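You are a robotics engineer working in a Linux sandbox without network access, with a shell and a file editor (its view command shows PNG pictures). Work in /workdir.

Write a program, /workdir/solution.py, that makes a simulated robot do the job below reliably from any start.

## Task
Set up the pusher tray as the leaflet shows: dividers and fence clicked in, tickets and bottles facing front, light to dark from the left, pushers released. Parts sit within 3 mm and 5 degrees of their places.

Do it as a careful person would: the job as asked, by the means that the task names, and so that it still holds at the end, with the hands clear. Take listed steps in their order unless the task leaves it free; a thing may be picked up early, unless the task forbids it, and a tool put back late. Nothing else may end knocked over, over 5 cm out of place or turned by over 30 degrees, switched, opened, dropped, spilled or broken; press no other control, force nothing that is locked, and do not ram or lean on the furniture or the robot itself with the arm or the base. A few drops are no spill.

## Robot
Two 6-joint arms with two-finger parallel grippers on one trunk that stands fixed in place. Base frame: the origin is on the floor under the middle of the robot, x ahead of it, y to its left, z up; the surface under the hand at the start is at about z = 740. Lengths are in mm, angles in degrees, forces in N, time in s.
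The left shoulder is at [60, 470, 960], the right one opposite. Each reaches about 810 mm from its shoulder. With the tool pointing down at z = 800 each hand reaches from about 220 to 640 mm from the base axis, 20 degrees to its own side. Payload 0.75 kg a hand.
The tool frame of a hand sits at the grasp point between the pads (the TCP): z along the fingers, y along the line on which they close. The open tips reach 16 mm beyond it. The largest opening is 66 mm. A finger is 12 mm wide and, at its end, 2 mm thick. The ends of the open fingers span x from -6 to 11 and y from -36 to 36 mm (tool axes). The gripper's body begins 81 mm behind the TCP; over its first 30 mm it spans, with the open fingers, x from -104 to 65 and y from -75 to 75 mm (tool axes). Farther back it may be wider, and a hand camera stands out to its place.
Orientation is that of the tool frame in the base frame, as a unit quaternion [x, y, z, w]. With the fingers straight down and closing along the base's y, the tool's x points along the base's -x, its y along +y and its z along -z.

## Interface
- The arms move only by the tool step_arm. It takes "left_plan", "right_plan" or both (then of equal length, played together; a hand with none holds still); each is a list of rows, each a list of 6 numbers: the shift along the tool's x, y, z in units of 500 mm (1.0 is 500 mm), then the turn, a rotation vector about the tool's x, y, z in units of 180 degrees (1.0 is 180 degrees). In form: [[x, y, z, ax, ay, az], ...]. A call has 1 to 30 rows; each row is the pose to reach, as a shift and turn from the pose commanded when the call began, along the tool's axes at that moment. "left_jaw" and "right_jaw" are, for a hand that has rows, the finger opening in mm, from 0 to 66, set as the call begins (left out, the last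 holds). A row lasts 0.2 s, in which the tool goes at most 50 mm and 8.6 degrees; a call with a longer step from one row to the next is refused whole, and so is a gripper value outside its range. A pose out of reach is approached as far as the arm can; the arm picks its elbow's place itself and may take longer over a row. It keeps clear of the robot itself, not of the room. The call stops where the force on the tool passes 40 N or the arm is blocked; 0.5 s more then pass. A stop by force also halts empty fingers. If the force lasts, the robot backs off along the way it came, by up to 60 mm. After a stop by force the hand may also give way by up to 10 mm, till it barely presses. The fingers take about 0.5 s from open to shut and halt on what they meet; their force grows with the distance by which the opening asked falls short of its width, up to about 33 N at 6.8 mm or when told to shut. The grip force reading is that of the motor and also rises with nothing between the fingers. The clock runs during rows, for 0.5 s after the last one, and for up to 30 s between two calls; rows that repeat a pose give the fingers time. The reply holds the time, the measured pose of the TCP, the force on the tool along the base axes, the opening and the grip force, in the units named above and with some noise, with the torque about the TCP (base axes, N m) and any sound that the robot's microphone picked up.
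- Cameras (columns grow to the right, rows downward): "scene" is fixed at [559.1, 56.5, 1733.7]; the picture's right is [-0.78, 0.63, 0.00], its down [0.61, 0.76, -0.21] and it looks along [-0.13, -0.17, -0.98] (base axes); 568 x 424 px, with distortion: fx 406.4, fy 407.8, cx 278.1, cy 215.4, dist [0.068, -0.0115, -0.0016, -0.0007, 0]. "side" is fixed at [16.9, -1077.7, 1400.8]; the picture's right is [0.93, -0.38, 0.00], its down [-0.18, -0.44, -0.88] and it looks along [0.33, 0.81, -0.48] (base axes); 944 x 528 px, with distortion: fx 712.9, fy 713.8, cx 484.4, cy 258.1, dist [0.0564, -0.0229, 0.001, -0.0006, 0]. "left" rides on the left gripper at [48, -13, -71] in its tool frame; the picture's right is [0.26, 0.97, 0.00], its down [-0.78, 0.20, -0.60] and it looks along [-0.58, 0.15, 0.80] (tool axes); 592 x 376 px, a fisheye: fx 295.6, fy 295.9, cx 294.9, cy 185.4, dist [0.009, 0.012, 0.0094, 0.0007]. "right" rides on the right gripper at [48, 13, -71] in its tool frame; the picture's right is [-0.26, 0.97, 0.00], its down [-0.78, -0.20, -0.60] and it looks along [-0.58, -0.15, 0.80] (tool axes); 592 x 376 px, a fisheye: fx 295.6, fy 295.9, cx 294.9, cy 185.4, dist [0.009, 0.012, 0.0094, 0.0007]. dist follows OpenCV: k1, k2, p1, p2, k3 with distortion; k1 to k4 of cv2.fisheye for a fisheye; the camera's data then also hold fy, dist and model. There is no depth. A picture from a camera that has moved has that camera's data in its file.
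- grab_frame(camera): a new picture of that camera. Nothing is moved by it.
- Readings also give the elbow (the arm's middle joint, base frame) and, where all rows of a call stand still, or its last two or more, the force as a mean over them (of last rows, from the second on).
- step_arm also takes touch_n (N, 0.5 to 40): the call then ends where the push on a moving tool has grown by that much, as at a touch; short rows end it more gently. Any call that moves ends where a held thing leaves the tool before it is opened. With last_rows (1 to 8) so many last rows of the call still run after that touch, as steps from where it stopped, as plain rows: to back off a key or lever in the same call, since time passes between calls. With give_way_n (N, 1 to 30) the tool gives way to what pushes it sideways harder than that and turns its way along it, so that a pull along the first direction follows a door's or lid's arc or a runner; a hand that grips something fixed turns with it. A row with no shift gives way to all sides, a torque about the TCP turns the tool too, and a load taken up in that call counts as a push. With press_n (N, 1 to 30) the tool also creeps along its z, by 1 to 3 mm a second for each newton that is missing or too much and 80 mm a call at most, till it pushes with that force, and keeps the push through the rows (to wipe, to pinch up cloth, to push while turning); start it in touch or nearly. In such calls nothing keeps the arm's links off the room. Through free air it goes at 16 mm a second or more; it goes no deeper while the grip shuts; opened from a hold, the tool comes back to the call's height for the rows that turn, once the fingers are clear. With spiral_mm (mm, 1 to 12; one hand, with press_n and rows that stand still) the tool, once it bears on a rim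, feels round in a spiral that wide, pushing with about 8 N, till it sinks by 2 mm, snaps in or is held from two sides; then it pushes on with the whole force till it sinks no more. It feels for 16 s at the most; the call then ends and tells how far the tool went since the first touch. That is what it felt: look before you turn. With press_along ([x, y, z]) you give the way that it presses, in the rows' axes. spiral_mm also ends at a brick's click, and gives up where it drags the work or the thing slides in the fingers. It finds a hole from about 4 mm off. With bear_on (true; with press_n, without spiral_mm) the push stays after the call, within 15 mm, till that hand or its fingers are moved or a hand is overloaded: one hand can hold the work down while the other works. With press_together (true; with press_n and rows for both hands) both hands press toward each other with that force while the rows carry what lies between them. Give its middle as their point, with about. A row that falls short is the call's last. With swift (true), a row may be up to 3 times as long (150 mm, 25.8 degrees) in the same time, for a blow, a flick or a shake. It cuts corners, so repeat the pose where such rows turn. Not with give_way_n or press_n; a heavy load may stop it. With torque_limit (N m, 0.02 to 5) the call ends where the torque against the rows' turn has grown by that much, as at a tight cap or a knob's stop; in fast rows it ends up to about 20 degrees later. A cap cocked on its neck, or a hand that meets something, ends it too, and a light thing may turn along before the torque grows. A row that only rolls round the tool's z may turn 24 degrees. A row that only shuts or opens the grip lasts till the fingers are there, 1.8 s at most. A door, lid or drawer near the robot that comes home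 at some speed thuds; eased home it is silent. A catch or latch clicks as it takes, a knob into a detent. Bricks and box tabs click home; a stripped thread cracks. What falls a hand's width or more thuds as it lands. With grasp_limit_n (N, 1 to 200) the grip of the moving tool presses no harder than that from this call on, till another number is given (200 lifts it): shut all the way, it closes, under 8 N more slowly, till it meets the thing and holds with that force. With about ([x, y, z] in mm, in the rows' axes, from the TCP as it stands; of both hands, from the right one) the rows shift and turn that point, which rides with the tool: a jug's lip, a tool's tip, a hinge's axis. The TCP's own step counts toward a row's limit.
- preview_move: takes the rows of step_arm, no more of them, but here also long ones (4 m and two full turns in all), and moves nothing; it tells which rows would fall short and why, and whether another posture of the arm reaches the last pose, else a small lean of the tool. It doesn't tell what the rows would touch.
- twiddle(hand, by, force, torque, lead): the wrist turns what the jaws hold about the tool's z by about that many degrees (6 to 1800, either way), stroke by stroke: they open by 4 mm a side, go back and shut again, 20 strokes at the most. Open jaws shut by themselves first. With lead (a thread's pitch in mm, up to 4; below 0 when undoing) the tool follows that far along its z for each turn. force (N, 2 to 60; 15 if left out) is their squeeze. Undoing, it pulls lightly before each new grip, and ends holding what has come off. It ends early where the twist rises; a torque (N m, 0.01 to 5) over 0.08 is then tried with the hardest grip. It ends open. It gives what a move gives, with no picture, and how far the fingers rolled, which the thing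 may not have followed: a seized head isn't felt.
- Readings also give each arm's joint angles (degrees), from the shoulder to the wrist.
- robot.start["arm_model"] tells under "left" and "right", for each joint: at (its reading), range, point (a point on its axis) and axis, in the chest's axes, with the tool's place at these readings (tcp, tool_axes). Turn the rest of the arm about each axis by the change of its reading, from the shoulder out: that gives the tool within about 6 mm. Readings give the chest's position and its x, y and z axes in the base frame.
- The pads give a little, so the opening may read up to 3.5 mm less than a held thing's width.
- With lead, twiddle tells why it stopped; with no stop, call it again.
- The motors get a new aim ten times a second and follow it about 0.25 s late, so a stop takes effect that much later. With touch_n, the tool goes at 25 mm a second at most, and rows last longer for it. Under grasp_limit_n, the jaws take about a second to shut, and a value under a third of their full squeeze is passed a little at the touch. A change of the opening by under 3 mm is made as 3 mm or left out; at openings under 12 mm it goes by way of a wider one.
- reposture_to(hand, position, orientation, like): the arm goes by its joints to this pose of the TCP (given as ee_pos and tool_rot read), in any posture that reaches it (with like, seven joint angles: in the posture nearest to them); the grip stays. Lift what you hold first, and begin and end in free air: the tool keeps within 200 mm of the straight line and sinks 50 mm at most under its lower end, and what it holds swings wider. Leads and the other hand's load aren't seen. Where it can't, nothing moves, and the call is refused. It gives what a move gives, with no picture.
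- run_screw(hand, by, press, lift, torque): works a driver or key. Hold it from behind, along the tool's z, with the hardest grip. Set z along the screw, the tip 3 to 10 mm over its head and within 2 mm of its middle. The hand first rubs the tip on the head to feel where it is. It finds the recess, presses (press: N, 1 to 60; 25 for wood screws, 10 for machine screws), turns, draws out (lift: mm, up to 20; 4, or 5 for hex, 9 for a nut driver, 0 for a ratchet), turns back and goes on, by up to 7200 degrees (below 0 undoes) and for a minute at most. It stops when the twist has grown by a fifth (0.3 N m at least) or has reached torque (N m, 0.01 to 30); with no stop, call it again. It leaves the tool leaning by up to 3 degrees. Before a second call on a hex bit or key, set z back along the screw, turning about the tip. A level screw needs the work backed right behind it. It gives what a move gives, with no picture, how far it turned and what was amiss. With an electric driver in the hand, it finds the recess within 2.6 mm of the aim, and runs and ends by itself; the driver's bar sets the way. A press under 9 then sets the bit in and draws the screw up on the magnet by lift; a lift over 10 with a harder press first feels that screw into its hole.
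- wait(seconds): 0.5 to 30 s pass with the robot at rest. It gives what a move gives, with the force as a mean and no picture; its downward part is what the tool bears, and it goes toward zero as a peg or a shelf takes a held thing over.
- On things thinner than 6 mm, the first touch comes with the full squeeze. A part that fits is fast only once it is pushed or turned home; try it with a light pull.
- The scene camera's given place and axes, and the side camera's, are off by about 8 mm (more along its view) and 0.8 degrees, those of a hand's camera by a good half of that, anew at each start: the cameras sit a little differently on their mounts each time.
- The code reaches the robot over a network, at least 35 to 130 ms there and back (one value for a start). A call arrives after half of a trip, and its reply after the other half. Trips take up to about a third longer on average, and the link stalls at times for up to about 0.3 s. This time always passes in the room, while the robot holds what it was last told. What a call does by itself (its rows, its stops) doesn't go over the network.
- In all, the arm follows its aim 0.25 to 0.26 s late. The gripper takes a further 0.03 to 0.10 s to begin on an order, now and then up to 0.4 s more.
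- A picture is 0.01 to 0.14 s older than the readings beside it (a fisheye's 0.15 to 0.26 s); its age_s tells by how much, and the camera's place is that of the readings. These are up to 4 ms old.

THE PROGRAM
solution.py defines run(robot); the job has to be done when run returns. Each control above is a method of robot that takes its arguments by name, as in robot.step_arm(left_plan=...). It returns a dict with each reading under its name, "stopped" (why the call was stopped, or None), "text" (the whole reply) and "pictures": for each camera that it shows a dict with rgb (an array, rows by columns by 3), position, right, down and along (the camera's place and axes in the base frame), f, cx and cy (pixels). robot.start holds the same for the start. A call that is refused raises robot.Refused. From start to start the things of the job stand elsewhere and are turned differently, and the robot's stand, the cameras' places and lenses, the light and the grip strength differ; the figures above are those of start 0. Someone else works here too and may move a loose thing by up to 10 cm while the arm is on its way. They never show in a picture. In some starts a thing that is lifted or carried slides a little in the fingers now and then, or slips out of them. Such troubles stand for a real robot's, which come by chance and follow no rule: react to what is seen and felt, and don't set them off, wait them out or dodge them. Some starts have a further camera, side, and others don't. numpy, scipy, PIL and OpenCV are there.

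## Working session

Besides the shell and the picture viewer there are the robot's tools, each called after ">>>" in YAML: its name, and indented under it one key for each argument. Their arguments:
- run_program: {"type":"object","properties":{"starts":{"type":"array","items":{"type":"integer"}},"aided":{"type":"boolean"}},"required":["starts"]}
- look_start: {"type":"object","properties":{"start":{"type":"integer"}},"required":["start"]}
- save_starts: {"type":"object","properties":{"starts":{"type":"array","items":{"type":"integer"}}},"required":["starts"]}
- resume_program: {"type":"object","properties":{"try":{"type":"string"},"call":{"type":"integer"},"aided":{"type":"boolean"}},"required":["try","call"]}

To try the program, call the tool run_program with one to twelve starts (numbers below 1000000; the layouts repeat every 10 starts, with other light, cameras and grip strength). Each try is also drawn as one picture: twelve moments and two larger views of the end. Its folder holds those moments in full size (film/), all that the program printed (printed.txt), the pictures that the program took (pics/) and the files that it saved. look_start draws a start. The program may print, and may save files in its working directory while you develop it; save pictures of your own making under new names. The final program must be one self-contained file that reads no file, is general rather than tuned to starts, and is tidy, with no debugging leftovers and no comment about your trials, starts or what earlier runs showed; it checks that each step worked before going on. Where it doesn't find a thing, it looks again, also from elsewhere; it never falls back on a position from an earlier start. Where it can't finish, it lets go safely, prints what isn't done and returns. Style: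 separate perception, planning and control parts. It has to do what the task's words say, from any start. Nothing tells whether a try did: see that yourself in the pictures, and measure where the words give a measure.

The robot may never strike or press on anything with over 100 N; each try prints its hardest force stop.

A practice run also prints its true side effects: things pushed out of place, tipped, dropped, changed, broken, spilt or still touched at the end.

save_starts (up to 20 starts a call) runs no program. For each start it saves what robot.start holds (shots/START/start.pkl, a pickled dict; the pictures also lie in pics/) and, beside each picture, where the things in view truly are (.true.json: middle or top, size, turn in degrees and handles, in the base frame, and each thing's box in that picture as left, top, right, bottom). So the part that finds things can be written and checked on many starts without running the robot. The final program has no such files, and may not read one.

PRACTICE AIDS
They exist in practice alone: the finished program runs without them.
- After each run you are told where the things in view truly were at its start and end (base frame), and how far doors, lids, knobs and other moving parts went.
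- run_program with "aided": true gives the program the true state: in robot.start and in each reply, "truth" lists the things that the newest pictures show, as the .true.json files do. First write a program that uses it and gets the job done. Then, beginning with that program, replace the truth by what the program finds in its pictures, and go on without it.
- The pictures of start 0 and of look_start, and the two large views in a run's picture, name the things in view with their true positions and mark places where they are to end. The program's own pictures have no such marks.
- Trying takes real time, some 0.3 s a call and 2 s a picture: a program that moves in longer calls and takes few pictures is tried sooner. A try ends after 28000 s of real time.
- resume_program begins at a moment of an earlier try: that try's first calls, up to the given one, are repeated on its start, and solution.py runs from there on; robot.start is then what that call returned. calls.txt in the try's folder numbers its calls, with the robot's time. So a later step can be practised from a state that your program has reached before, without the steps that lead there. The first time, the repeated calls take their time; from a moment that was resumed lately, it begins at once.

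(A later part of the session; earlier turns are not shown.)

>>> run_program:
  starts: [40,41,42,43,45,46,47,48,49]
  aided: true

```text
start 40: the program ran to its end; ended at 963 s after 596 calls; force stops 0; side effects: none; picture: runs/013_start40/film.png
truly, at the start (base frame, mm): pusher tray middle [392.0, -78.0, 749.0], turned -89.0 degrees; ivory price ticket middle [304.0, 185.0, 766.0], turned -102.0 degrees; flat ivory foundation bottle middle [321.0, -239.0, 787.0], turned -73.0 degrees; flat ivory foundation bottle middle [421.0, -391.0, 787.0], turned -77.0 degrees; flat ivory foundation bottle middle [468.0, -303.0, 787.0], turned -112.0 degrees; tan price ticket middle [290.0, 117.0, 766.0], turned -102.0 degrees; flat tan foundation bottle middle [315.0, -303.0, 787.0], turned -100.0 degrees; flat tan foundation bottle middle [377.0, -241.0, 787.0], turned -86.0 degrees; flat tan foundation bottle middle [591.0, -313.0, 787.0], turned -78.0 degrees; cocoa price ticket middle [319.0, 254.0, 766.0], turned -102.0 degrees; flat cocoa foundation bottle middle [332.0, -377.0, 787.0], turned -74.0 degrees; flat cocoa foundation bottle middle [380.0, -310.0, 787.0], turned -77.0 degrees; flat cocoa foundation bottle middle [554.0, -189.0, 787.0], turned -91.0 degrees; lane divider middle [514.0, 277.0, 759.0], turned -67.0 degrees; lane divider middle [507.0, 207.0, 759.0], turned -84.0 degrees; lane divider middle [492.0, 149.0, 759.0], turned -95.0 degrees
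truly, at the end (base frame, mm): pusher tray middle [392.0, -78.0, 749.0], turned -89.0 degrees; ivory price ticket middle [292.0, -28.0, 767.0], turned -89.0 degrees; flat ivory foundation bottle middle [329.0, -26.0, 805.0], turned -89.0 degrees; flat ivory foundation bottle middle [381.0, -27.0, 805.0], turned -89.0 degrees; flat ivory foundation bottle middle [355.0, -27.0, 805.0], turned -89.0 degrees; tan price ticket middle [293.0, -79.0, 767.0], turned -89.0 degrees; flat tan foundation bottle middle [356.0, -79.0, 805.0], turned -89.0 degrees; flat tan foundation bottle middle [330.0, -79.0, 805.0], turned -89.0 degrees; flat tan foundation bottle middle [382.0, -78.0, 805.0], turned -89.0 degrees; cocoa price ticket middle [294.0, -131.0, 767.0], turned -89.0 degrees; flat cocoa foundation bottle middle [383.0, -132.0, 805.0], turned -89.0 degrees; flat cocoa foundation bottle middle [331.0, -133.0, 805.0], turned -89.0 degrees; flat cocoa foundation bottle middle [357.0, -132.0, 805.0], turned -89.0 degrees; lane divider middle [408.0, 0.0, 771.0], turned -89.0 degrees; lane divider middle [409.0, -51.0, 771.0], turned -89.0 degrees; lane divider middle [410.0, -103.0, 771.0], turned -89.0 degrees
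286 retry tan ticket
calls 596 cpu 155

start 41: the program ran to its end; ended at 1174 s after 709 calls; force stops 0; side effects: none; picture: runs/013_start41/film.png
truly, at the start (base frame, mm): pusher tray middle [400.0, -94.0, 749.0], turned -91.0 degrees; ivory price ticket middle [275.0, 124.0, 766.0], turned -89.0 degrees; flat ivory foundation bottle middle [328.0, -238.0, 787.0], turned -90.0 degrees; flat ivory foundation bottle middle [414.0, -375.0, 787.0], turned -122.0 degrees; flat ivory foundation bottle middle [469.0, -305.0, 787.0], turned -82.0 degrees; tan price ticket middle [276.0, 54.0, 766.0], turned -89.0 degrees; flat tan foundation bottle middle [270.0, -233.0, 787.0], turned -82.0 degrees; flat tan foundation bottle middle [401.0, -229.0, 787.0], turned -79.0 degrees; flat tan foundation bottle middle [514.0, -396.0, 787.0], turned -90.0 degrees; cocoa price ticket middle [274.0, 194.0, 766.0], turned -89.0 degrees; flat cocoa foundation bottle middle [326.0, -333.0, 787.0], turned -106.0 degrees; flat cocoa foundation bottle middle [385.0, -299.0, 787.0], turned -80.0 degrees; flat cocoa foundation bottle middle [518.0, -233.0, 787.0], turned -83.0 degrees; lane divider middle [542.0, 259.0, 759.0], turned -88.0 degrees; lane divider middle [597.0, 192.0, 759.0], turned -96.0 degrees; lane divider middle [547.0, 145.0, 759.0], turned -92.0 degrees
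truly, at the end (base frame, mm): pusher tray middle [400.0, -94.0, 749.0], turned -91.0 degrees; ivory price ticket middle [302.0, -39.0, 767.0], turned -91.0 degrees; flat ivory foundation bottle middle [338.0, -40.0, 805.0], turned -91.0 degrees; flat ivory foundation bottle middle [390.0, -43.0, 805.0], turned -91.0 degrees; flat ivory foundation bottle middle [364.0, -41.0, 805.0], turned -91.0 degrees; tan price ticket middle [301.0, -93.0, 767.0], turned -91.0 degrees; flat tan foundation bottle middle [364.0, -92.0, 805.0], turned -91.0 degrees; flat tan foundation bottle middle [338.0, -92.0, 805.0], turned -91.0 degrees; flat tan foundation bottle middle [390.0, -95.0, 805.0], turned -91.0 degrees; cocoa price ticket middle [300.0, -144.0, 767.0], turned -91.0 degrees; flat cocoa foundation bottle middle [389.0, -147.0, 805.0], turned -91.0 degrees; flat cocoa foundation bottle middle [337.0, -146.0, 805.0], turned -91.0 degrees; flat cocoa foundation bottle middle [363.0, -146.0, 805.0], turned -91.0 degrees; lane divider middle [418.0, -16.0, 771.0], turned -91.0 degrees; lane divider middle [418.0, -68.0, 771.0], turned -91.0 degrees; lane divider middle [417.0, -120.0, 771.0], turned -91.0 degrees
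180 retry divider 3
190 retry divider 3
200 retry divider 3
210 retry divider 3
220 retry divider 3
226 retry divider 3
236 retry divider 3
298 tray not seen 0.5290322580645161
320 tray not seen 0.5912806539509536
324 tray not seen 0.5265017667844523
calls 709 cpu 157

start 42: the program ran to its end; ended at 1023 s after 624 calls; force stops 0; side effects: none; picture: runs/013_start42/film.png
truly, at the start (base frame, mm): pusher tray middle [441.0, -39.0, 749.0], turned -89.0 degrees; ivory price ticket middle [284.0, 122.0, 766.0], turned -87.0 degrees; flat ivory foundation bottle middle [343.0, -189.0, 787.0], turned -115.0 degrees; flat ivory foundation bottle middle [439.0, -403.0, 787.0], turned -74.0 degrees; flat ivory foundation bottle middle [597.0, -312.0, 787.0], turned -103.0 degrees; tan price ticket middle [287.0, 53.0, 766.0], turned -87.0 degrees; flat tan foundation bottle middle [306.0, -275.0, 787.0], turned -59.0 degrees; flat tan foundation bottle middle [402.0, -215.0, 787.0], turned -75.0 degrees; flat tan foundation bottle middle [476.0, -296.0, 787.0], turned -86.0 degrees; cocoa price ticket middle [281.0, 192.0, 766.0], turned -87.0 degrees; flat cocoa foundation bottle middle [281.0, -351.0, 787.0], turned -104.0 degrees; flat cocoa foundation bottle middle [400.0, -312.0, 787.0], turned -92.0 degrees; flat cocoa foundation bottle middle [529.0, -194.0, 787.0], turned -99.0 degrees; lane divider middle [516.0, 264.0, 759.0], turned -77.0 degrees; lane divider middle [560.0, 188.0, 759.0], turned -93.0 degrees; lane divider middle [496.0, 140.0, 759.0], turned -86.0 degrees
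truly, at the end (base frame, mm): pusher tray middle [441.0, -39.0, 749.0], turned -89.0 degrees; ivory price ticket middle [341.0, 11.0, 767.0], turned -89.0 degrees; flat ivory foundation bottle middle [378.0, 13.0, 805.0], turned -89.0 degrees; flat ivory foundation bottle middle [430.0, 13.0, 805.0], turned -89.0 degrees; flat ivory foundation bottle middle [404.0, 13.0, 805.0], turned -89.0 degrees; tan price ticket middle [342.0, -40.0, 767.0], turned -89.0 degrees; flat tan foundation bottle middle [404.0, -40.0, 805.0], turned -89.0 degrees; flat tan foundation bottle middle [378.0, -40.0, 805.0], turned -89.0 degrees; flat tan foundation bottle middle [430.0, -39.0, 805.0], turned -89.0 degrees; cocoa price ticket middle [342.0, -91.0, 767.0], turned -89.0 degrees; flat cocoa foundation bottle middle [431.0, -92.0, 805.0], turned -89.0 degrees; flat cocoa foundation bottle middle [405.0, -92.0, 805.0], turned -89.0 degrees; flat cocoa foundation bottle middle [379.0, -93.0, 805.0], turned -89.0 degrees; lane divider middle [456.0, 40.0, 771.0], turned -89.0 degrees; lane divider middle [457.0, -12.0, 771.0], turned -89.0 degrees; lane divider middle [458.0, -64.0, 771.0], turned -89.0 degrees
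283 tray not seen 0.5897435897435898
339 retry ivory ticket
calls 624 cpu 162

start 43: the program ran to its end; ended at 952 s after 590 calls; force stops 0; side effects: none; picture: runs/013_start43/film.png
truly, at the start (base frame, mm): pusher tray middle [394.0, -65.0, 749.0], turned -100.0 degrees; ivory price ticket middle [291.0, 188.0, 766.0], turned -102.0 degrees; flat ivory foundation bottle middle [347.0, -225.0, 787.0], turned -86.0 degrees; flat ivory foundation bottle middle [443.0, -378.0, 787.0], turned -77.0 degrees; flat ivory foundation bottle middle [473.0, -309.0, 787.0], turned -88.0 degrees; tan price ticket middle [276.0, 120.0, 766.0], turned -102.0 degrees; flat tan foundation bottle middle [325.0, -305.0, 787.0], turned -84.0 degrees; flat tan foundation bottle middle [432.0, -238.0, 787.0], turned -86.0 degrees; flat tan foundation bottle middle [585.0, -370.0, 787.0], turned -76.0 degrees; cocoa price ticket middle [305.0, 257.0, 766.0], turned -102.0 degrees; flat cocoa foundation bottle middle [281.0, -333.0, 787.0], turned -90.0 degrees; flat cocoa foundation bottle middle [373.0, -350.0, 787.0], turned -96.0 degrees; flat cocoa foundation bottle middle [516.0, -225.0, 787.0], turned -78.0 degrees; lane divider middle [427.0, 309.0, 759.0], turned -89.0 degrees; lane divider middle [504.0, 236.0, 759.0], turned -99.0 degrees; lane divider middle [494.0, 154.0, 759.0], turned -89.0 degrees
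truly, at the end (base frame, mm): pusher tray middle [394.0, -65.0, 749.0], turned -100.0 degrees; ivory price ticket middle [306.0, 4.0, 767.0], turned -100.0 degrees; flat ivory foundation bottle middle [342.0, -3.0, 805.0], turned -100.0 degrees; flat ivory foundation bottle middle [393.0, -13.0, 805.0], turned -100.0 degrees; flat ivory foundation bottle middle [368.0, -7.0, 805.0], turned -100.0 degrees; tan price ticket middle [297.0, -48.0, 767.0], turned -100.0 degrees; flat tan foundation bottle middle [358.0, -59.0, 805.0], turned -100.0 degrees; flat tan foundation bottle middle [333.0, -56.0, 805.0], turned -100.0 degrees; flat tan foundation bottle middle [384.0, -63.0, 805.0], turned -100.0 degrees; cocoa price ticket middle [288.0, -99.0, 767.0], turned -100.0 degrees; flat cocoa foundation bottle middle [349.0, -111.0, 805.0], turned -100.0 degrees; flat cocoa foundation bottle middle [375.0, -116.0, 805.0], turned -100.0 degrees; flat cocoa foundation bottle middle [324.0, -106.0, 805.0], turned -100.0 degrees; lane divider middle [425.0, 8.0, 771.0], turned -100.0 degrees; lane divider middle [416.0, -43.0, 771.0], turned -100.0 degrees; lane divider middle [407.0, -94.0, 771.0], turned -100.0 degrees
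calls 590 cpu 153

start 45: the program ran to its end; ended at 802 s after 500 calls; force stops 0; side effects: none; picture: runs/013_start45/film.png
truly, at the start (base frame, mm): pusher tray middle [406.0, -64.0, 749.0], turned -82.0 degrees; ivory price ticket middle [316.0, 162.0, 766.0], turned -97.0 degrees; flat ivory foundation bottle middle [333.0, -217.0, 787.0], turned -59.0 degrees; flat ivory foundation bottle middle [435.0, -412.0, 787.0], turned -80.0 degrees; flat ivory foundation bottle middle [473.0, -318.0, 787.0], turned -81.0 degrees; tan price ticket middle [308.0, 93.0, 766.0], turned -97.0 degrees; flat tan foundation bottle middle [347.0, -315.0, 787.0], turned -121.0 degrees; flat tan foundation bottle middle [430.0, -217.0, 787.0], turned -91.0 degrees; flat tan foundation bottle middle [494.0, -390.0, 787.0], turned -73.0 degrees; cocoa price ticket middle [324.0, 232.0, 766.0], turned -97.0 degrees; flat cocoa foundation bottle middle [276.0, -282.0, 787.0], turned -82.0 degrees; flat cocoa foundation bottle middle [408.0, -342.0, 787.0], turned -80.0 degrees; flat cocoa foundation bottle middle [484.0, -213.0, 787.0], turned -92.0 degrees; lane divider middle [561.0, 278.0, 759.0], turned -67.0 degrees; lane divider middle [542.0, 199.0, 759.0], turned -91.0 degrees; lane divider middle [540.0, 149.0, 759.0], turned -89.0 degrees
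truly, at the end (base frame, mm): pusher tray middle [406.0, -64.0, 749.0], turned -82.0 degrees; ivory price ticket middle [301.0, -26.0, 767.0], turned -82.0 degrees; flat ivory foundation bottle middle [338.0, -21.0, 805.0], turned -82.0 degrees; flat ivory foundation bottle middle [435.0, -412.0, 787.0], turned -80.0 degrees; flat ivory foundation bottle middle [365.0, -17.0, 805.0], turned -82.0 degrees; tan price ticket middle [308.0, -77.0, 767.0], turned -82.0 degrees; flat tan foundation bottle middle [347.0, -312.0, 787.0], turned -121.0 degrees; flat tan foundation bottle middle [345.0, -73.0, 805.0], turned -82.0 degrees; flat tan foundation bottle middle [494.0, -390.0, 787.0], turned -73.0 degrees; cocoa price ticket middle [316.0, -130.0, 767.0], turned -82.0 degrees; flat cocoa foundation bottle middle [276.0, -282.0, 787.0], turned -82.0 degrees; flat cocoa foundation bottle middle [408.0, -342.0, 787.0], turned -80.0 degrees; flat cocoa foundation bottle middle [353.0, -125.0, 805.0], turned -82.0 degrees; lane divider middle [412.0, 16.0, 771.0], turned -82.0 degrees; lane divider middle [420.0, -36.0, 771.0], turned -82.0 degrees; lane divider middle [427.0, -87.0, 771.0], turned -82.0 degrees
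366 retry ivory ticket
371 retry ivory ticket
376 retry ivory ticket
500 , line 1617, in w
    r=m(self,*a,**k)
  File "solution.py", line 1404, in pick
    hand.move(shift(z=25) @ hand.tool, pace=7.0)
    ~~~~~~~~~^^^^^^^^^^^^^^^^^^^^^^^^^^^^^^^^^^^
  File "solution.py", line 1617, in w
    r=m(self,*a,**k)
  File "solution.py", line 1249, in move
    raise Trouble("the %s arm was stopped: %s" % (self.side, stopped))
<run_path>.Trouble: the right arm was stopped: stopped in row 6 (right hand): the held thing left the tool; the commanded pose is now the measured one

calls 500 cpu 140

start 46: the program ran to its end; ended at 942 s after 589 calls; force stops 0; side effects: none; picture: runs/013_start46/film.png
truly, at the start (base frame, mm): pusher tray middle [372.0, -61.0, 749.0], turned -99.0 degrees; ivory price ticket middle [258.0, 217.0, 766.0], turned -89.0 degrees; flat ivory foundation bottle middle [343.0, -220.0, 787.0], turned -63.0 degrees; flat ivory foundation bottle middle [423.0, -405.0, 787.0], turned -73.0 degrees; flat ivory foundation bottle middle [574.0, -331.0, 787.0], turned -111.0 degrees; tan price ticket middle [259.0, 147.0, 766.0], turned -89.0 degrees; flat tan foundation bottle middle [277.0, -334.0, 787.0], turned -115.0 degrees; flat tan foundation bottle middle [438.0, -231.0, 787.0], turned -87.0 degrees; flat tan foundation bottle middle [513.0, -381.0, 787.0], turned -121.0 degrees; cocoa price ticket middle [257.0, 287.0, 766.0], turned -89.0 degrees; flat cocoa foundation bottle middle [298.0, -415.0, 787.0], turned -99.0 degrees; flat cocoa foundation bottle middle [357.0, -298.0, 787.0], turned -73.0 degrees; flat cocoa foundation bottle middle [526.0, -232.0, 787.0], turned -129.0 degrees; lane divider middle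 [594.0, 273.0, 759.0], turned -67.0 degrees; lane divider middle [545.0, 205.0, 759.0], turned -90.0 degrees; lane divider middle [468.0, 149.0, 759.0], turned -87.0 degrees
truly, at the end (base frame, mm): pusher tray middle [372.0, -61.0, 749.0], turned -99.0 degrees; ivory price ticket middle [282.0, 5.0, 767.0], turned -99.0 degrees; flat ivory foundation bottle middle [317.0, -2.0, 805.0], turned -99.0 degrees; flat ivory foundation bottle middle [369.0, -8.0, 805.0], turned -99.0 degrees; flat ivory foundation bottle middle [344.0, -3.0, 805.0], turned -99.0 degrees; tan price ticket middle [274.0, -45.0, 767.0], turned -99.0 degrees; flat tan foundation bottle middle [336.0, -55.0, 805.0], turned -99.0 degrees; flat tan foundation bottle middle [310.0, -51.0, 805.0], turned -99.0 degrees; flat tan foundation bottle middle [361.0, -61.0, 805.0], turned -99.0 degrees; cocoa price ticket middle [266.0, -97.0, 767.0], turned -99.0 degrees; flat cocoa foundation bottle middle [353.0, -111.0, 805.0], turned -99.0 degrees; flat cocoa foundation bottle middle [302.0, -104.0, 805.0], turned -99.0 degrees; flat cocoa foundation bottle middle [327.0, -109.0, 805.0], turned -99.0 degrees; lane divider middle [400.0, 14.0, 771.0], turned -99.0 degrees; lane divider middle [392.0, -38.0, 771.0], turned -99.0 degrees; lane divider middle [384.0, -89.0, 771.0], turned -99.0 degrees
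307 retry ivory ticket
calls 589 cpu 155

start 47: the program ran to its end; ended at 1019 s after 622 calls; force stops 0; side effects: none; picture: runs/013_start47/film.png
truly, at the start (base frame, mm): pusher tray middle [469.0, -83.0, 749.0], turned -98.0 degrees; ivory price ticket middle [340.0, 211.0, 766.0], turned -80.0 degrees; flat ivory foundation bottle middle [301.0, -232.0, 787.0], turned -56.0 degrees; flat ivory foundation bottle middle [470.0, -401.0, 787.0], turned -74.0 degrees; flat ivory foundation bottle middle [564.0, -319.0, 787.0], turned -68.0 degrees; tan price ticket middle [352.0, 142.0, 766.0], turned -80.0 degrees; flat tan foundation bottle middle [367.0, -247.0, 787.0], turned -73.0 degrees; flat tan foundation bottle middle [445.0, -233.0, 787.0], turned -61.0 degrees; flat tan foundation bottle middle [558.0, -398.0, 787.0], turned -93.0 degrees; cocoa price ticket middle [328.0, 280.0, 766.0], turned -80.0 degrees; flat cocoa foundation bottle middle [360.0, -375.0, 787.0], turned -70.0 degrees; flat cocoa foundation bottle middle [491.0, -310.0, 787.0], turned -91.0 degrees; flat cocoa foundation bottle middle [501.0, -235.0, 787.0], turned -87.0 degrees; lane divider middle [564.0, 285.0, 759.0], turned -69.0 degrees; lane divider middle [573.0, 223.0, 759.0], turned -95.0 degrees; lane divider middle [504.0, 61.0, 759.0], turned -80.0 degrees
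truly, at the end (base frame, mm): pusher tray middle [469.0, -84.0, 749.0], turned -98.0 degrees; ivory price ticket middle [379.0, -18.0, 767.0], turned -98.0 degrees; flat ivory foundation bottle middle [415.0, -23.0, 805.0], turned -98.0 degrees; flat ivory foundation bottle middle [466.0, -31.0, 805.0], turned -98.0 degrees; flat ivory foundation bottle middle [441.0, -27.0, 805.0], turned -98.0 degrees; tan price ticket middle [371.0, -70.0, 767.0], turned -99.0 degrees; flat tan foundation bottle middle [433.0, -80.0, 805.0], turned -98.0 degrees; flat tan foundation bottle middle [407.0, -76.0, 805.0], turned -98.0 degrees; flat tan foundation bottle middle [459.0, -83.0, 805.0], turned -98.0 degrees; cocoa price ticket middle [363.0, -121.0, 767.0], turned -98.0 degrees; flat cocoa foundation bottle middle [451.0, -135.0, 805.0], turned -98.0 degrees; flat cocoa foundation bottle middle [425.0, -131.0, 805.0], turned -98.0 degrees; flat cocoa foundation bottle middle [400.0, -126.0, 805.0], turned -98.0 degrees; lane divider middle [497.0, -9.0, 771.0], turned -98.0 degrees; lane divider middle [490.0, -60.0, 771.0], turned -99.0 degrees; lane divider middle [475.0, -163.0, 771.0], turned -98.0 degrees
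226 tray not seen 0.5710144927536231
312 retry tan ticket
calls 622 cpu 153

start 48: the program ran to its end; ended at 643 s after 380 calls; force stops 0; side effects: none; picture: runs/013_start48/film.png
truly, at the start (base frame, mm): pusher tray middle [447.0, -39.0, 749.0], turned -95.0 degrees; ivory price ticket middle [298.0, 194.0, 766.0], turned -83.0 degrees; flat ivory foundation bottle middle [345.0, -237.0, 787.0], turned -97.0 degrees; flat ivory foundation bottle middle [420.0, -399.0, 787.0], turned -93.0 degrees; flat ivory foundation bottle middle [549.0, -327.0, 787.0], turned -87.0 degrees; tan price ticket middle [307.0, 124.0, 766.0], turned -83.0 degrees; flat tan foundation bottle middle [282.0, -222.0, 787.0], turned -90.0 degrees; flat tan foundation bottle middle [405.0, -206.0, 787.0], turned -73.0 degrees; flat tan foundation bottle middle [472.0, -320.0, 787.0], turned -71.0 degrees; cocoa price ticket middle [290.0, 263.0, 766.0], turned -83.0 degrees; flat cocoa foundation bottle middle [302.0, -410.0, 787.0], turned -83.0 degrees; flat cocoa foundation bottle middle [341.0, -318.0, 787.0], turned -68.0 degrees; flat cocoa foundation bottle middle [464.0, -195.0, 787.0], turned -66.0 degrees; lane divider middle [480.0, 287.0, 759.0], turned -86.0 degrees; lane divider middle [537.0, 236.0, 759.0], turned -80.0 degrees; lane divider middle [476.0, 145.0, 759.0], turned -95.0 degrees
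truly, at the end (base frame, mm): pusher tray middle [447.0, -39.0, 749.0], turned -95.0 degrees; ivory price ticket middle [353.0, 22.0, 767.0], turned -95.0 degrees; flat ivory foundation bottle middle [391.0, 18.0, 805.0], turned -95.0 degrees; flat ivory foundation bottle middle [420.0, -399.0, 787.0], turned -93.0 degrees; flat ivory foundation bottle middle [549.0, -327.0, 787.0], turned -87.0 degrees; tan price ticket middle [348.0, -30.0, 767.0], turned -95.0 degrees; flat tan foundation bottle middle [282.0, -222.0, 787.0], turned -90.0 degrees; flat tan foundation bottle middle [430.0, -274.0, 762.0], turned 112.0 degrees; flat tan foundation bottle middle [472.0, -320.0, 787.0], turned -71.0 degrees; cocoa price ticket middle [342.0, -82.0, 767.0], turned -95.0 degrees; flat cocoa foundation bottle middle [302.0, -410.0, 787.0], turned -83.0 degrees; flat cocoa foundation bottle middle [341.0, -318.0, 787.0], turned -68.0 degrees; flat cocoa foundation bottle middle [464.0, -195.0, 787.0], turned -66.0 degrees; lane divider middle [471.0, 37.0, 771.0], turned -95.0 degrees; lane divider middle [466.0, -15.0, 771.0], turned -95.0 degrees; lane divider middle [461.0, -67.0, 771.0], turned -95.0 degrees
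255 retry fence
380 ^^^^^^^^^^^^^^^^^^^^^^^^^^^^^^^^^^^^^^^^^^^^^^^^^^^^^^^^^^^^^^^^^^^^^^^^^^^^^^^^^
              jaw=jaw if goal is end else None)
              ^^^^^^^^^^^^^^^^^^^^^^^^^^^^^^^^^
  File "solution.py", line 1617, in w
    r=m(self,*a,**k)
  File "solution.py", line 1249, in move
    raise Trouble("the %s arm was stopped: %s" % (self.side, stopped))
<run_path>.Trouble: the right arm was stopped: stopped in row 5 (right hand): the held thing left the tool; the commanded pose is now the measured one

calls 380 cpu 133

start 49: the program ran to its end; ended at 185 s after 82 calls; force stops 0; side effects: none; picture: runs/013_start49/film.png
truly, at the start (base frame, mm): pusher tray middle [397.0, -43.0, 749.0], turned -89.0 degrees; ivory price ticket middle [301.0, 175.0, 766.0], turned -104.0 degrees; flat ivory foundation bottle middle [293.0, -212.0, 787.0], turned -87.0 degrees; flat ivory foundation bottle middle [408.0, -379.0, 787.0], turned -107.0 degrees; flat ivory foundation bottle middle [500.0, -312.0, 787.0], turned -115.0 degrees; tan price ticket middle [283.0, 107.0, 766.0], turned -104.0 degrees; flat tan foundation bottle middle [332.0, -314.0, 787.0], turned -102.0 degrees; flat tan foundation bottle middle [357.0, -209.0, 787.0], turned -87.0 degrees; flat tan foundation bottle middle [569.0, -364.0, 787.0], turned -73.0 degrees; cocoa price ticket middle [318.0, 243.0, 766.0], turned -104.0 degrees; flat cocoa foundation bottle middle [299.0, -408.0, 787.0], turned -115.0 degrees; flat cocoa foundation bottle middle [418.0, -186.0, 787.0], turned -104.0 degrees; flat cocoa foundation bottle middle [414.0, -266.0, 787.0], turned -105.0 degrees; lane divider middle [495.0, 308.0, 759.0], turned -97.0 degrees; lane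 divider middle [571.0, 232.0, 759.0], turned -63.0 degrees; lane divider middle [505.0, 155.0, 759.0], turned -90.0 degrees
truly, at the end (base frame, mm): pusher tray middle [397.0, -43.0, 749.0], turned -89.0 degrees; ivory price ticket middle [301.0, 175.0, 766.0], turned -104.0 degrees; flat ivory foundation bottle middle [293.0, -212.0, 787.0], turned -87.0 degrees; flat ivory foundation bottle middle [408.0, -379.0, 787.0], turned -107.0 degrees; flat ivory foundation bottle middle [500.0, -312.0, 787.0], turned -115.0 degrees; tan price ticket middle [283.0, 107.0, 766.0], turned -104.0 degrees; flat tan foundation bottle middle [332.0, -314.0, 787.0], turned -102.0 degrees; flat tan foundation bottle middle [357.0, -209.0, 787.0], turned -87.0 degrees; flat tan foundation bottle middle [569.0, -364.0, 787.0], turned -73.0 degrees; cocoa price ticket middle [318.0, 243.0, 766.0], turned -104.0 degrees; flat cocoa foundation bottle middle [299.0, -408.0, 787.0], turned -115.0 degrees; flat cocoa foundation bottle middle [418.0, -186.0, 787.0], turned -104.0 degrees; flat cocoa foundation bottle middle [414.0, -266.0, 787.0], turned -105.0 degrees; lane divider middle [495.0, 308.0, 759.0], turned -97.0 degrees; lane divider middle [571.0, 232.0, 759.0], turned -63.0 degrees; lane divider middle [505.0, 155.0, 759.0], turned -90.0 degrees
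82 le "solution.py", line 1533, in carry_out
    self.fill(slot)
    ~~~~~~~~~^^^^^^
  File "solution.py", line 1617, in w
    r=m(self,*a,**k)
  File "solution.py", line 1519, in fill
    self.put(transfer, self.pick(transfer), transfer.slot is slot)
                       ~~~~~~~~~^^^^^^^^^^
  File "solution.py", line 1617, in w
    r=m(self,*a,**k)
  File "solution.py", line 1396, in pick
    raise Trouble("the %s is not where it was" % thing)
<run_path>.Trouble: the divider is not where it was

calls 82 cpu 107
```

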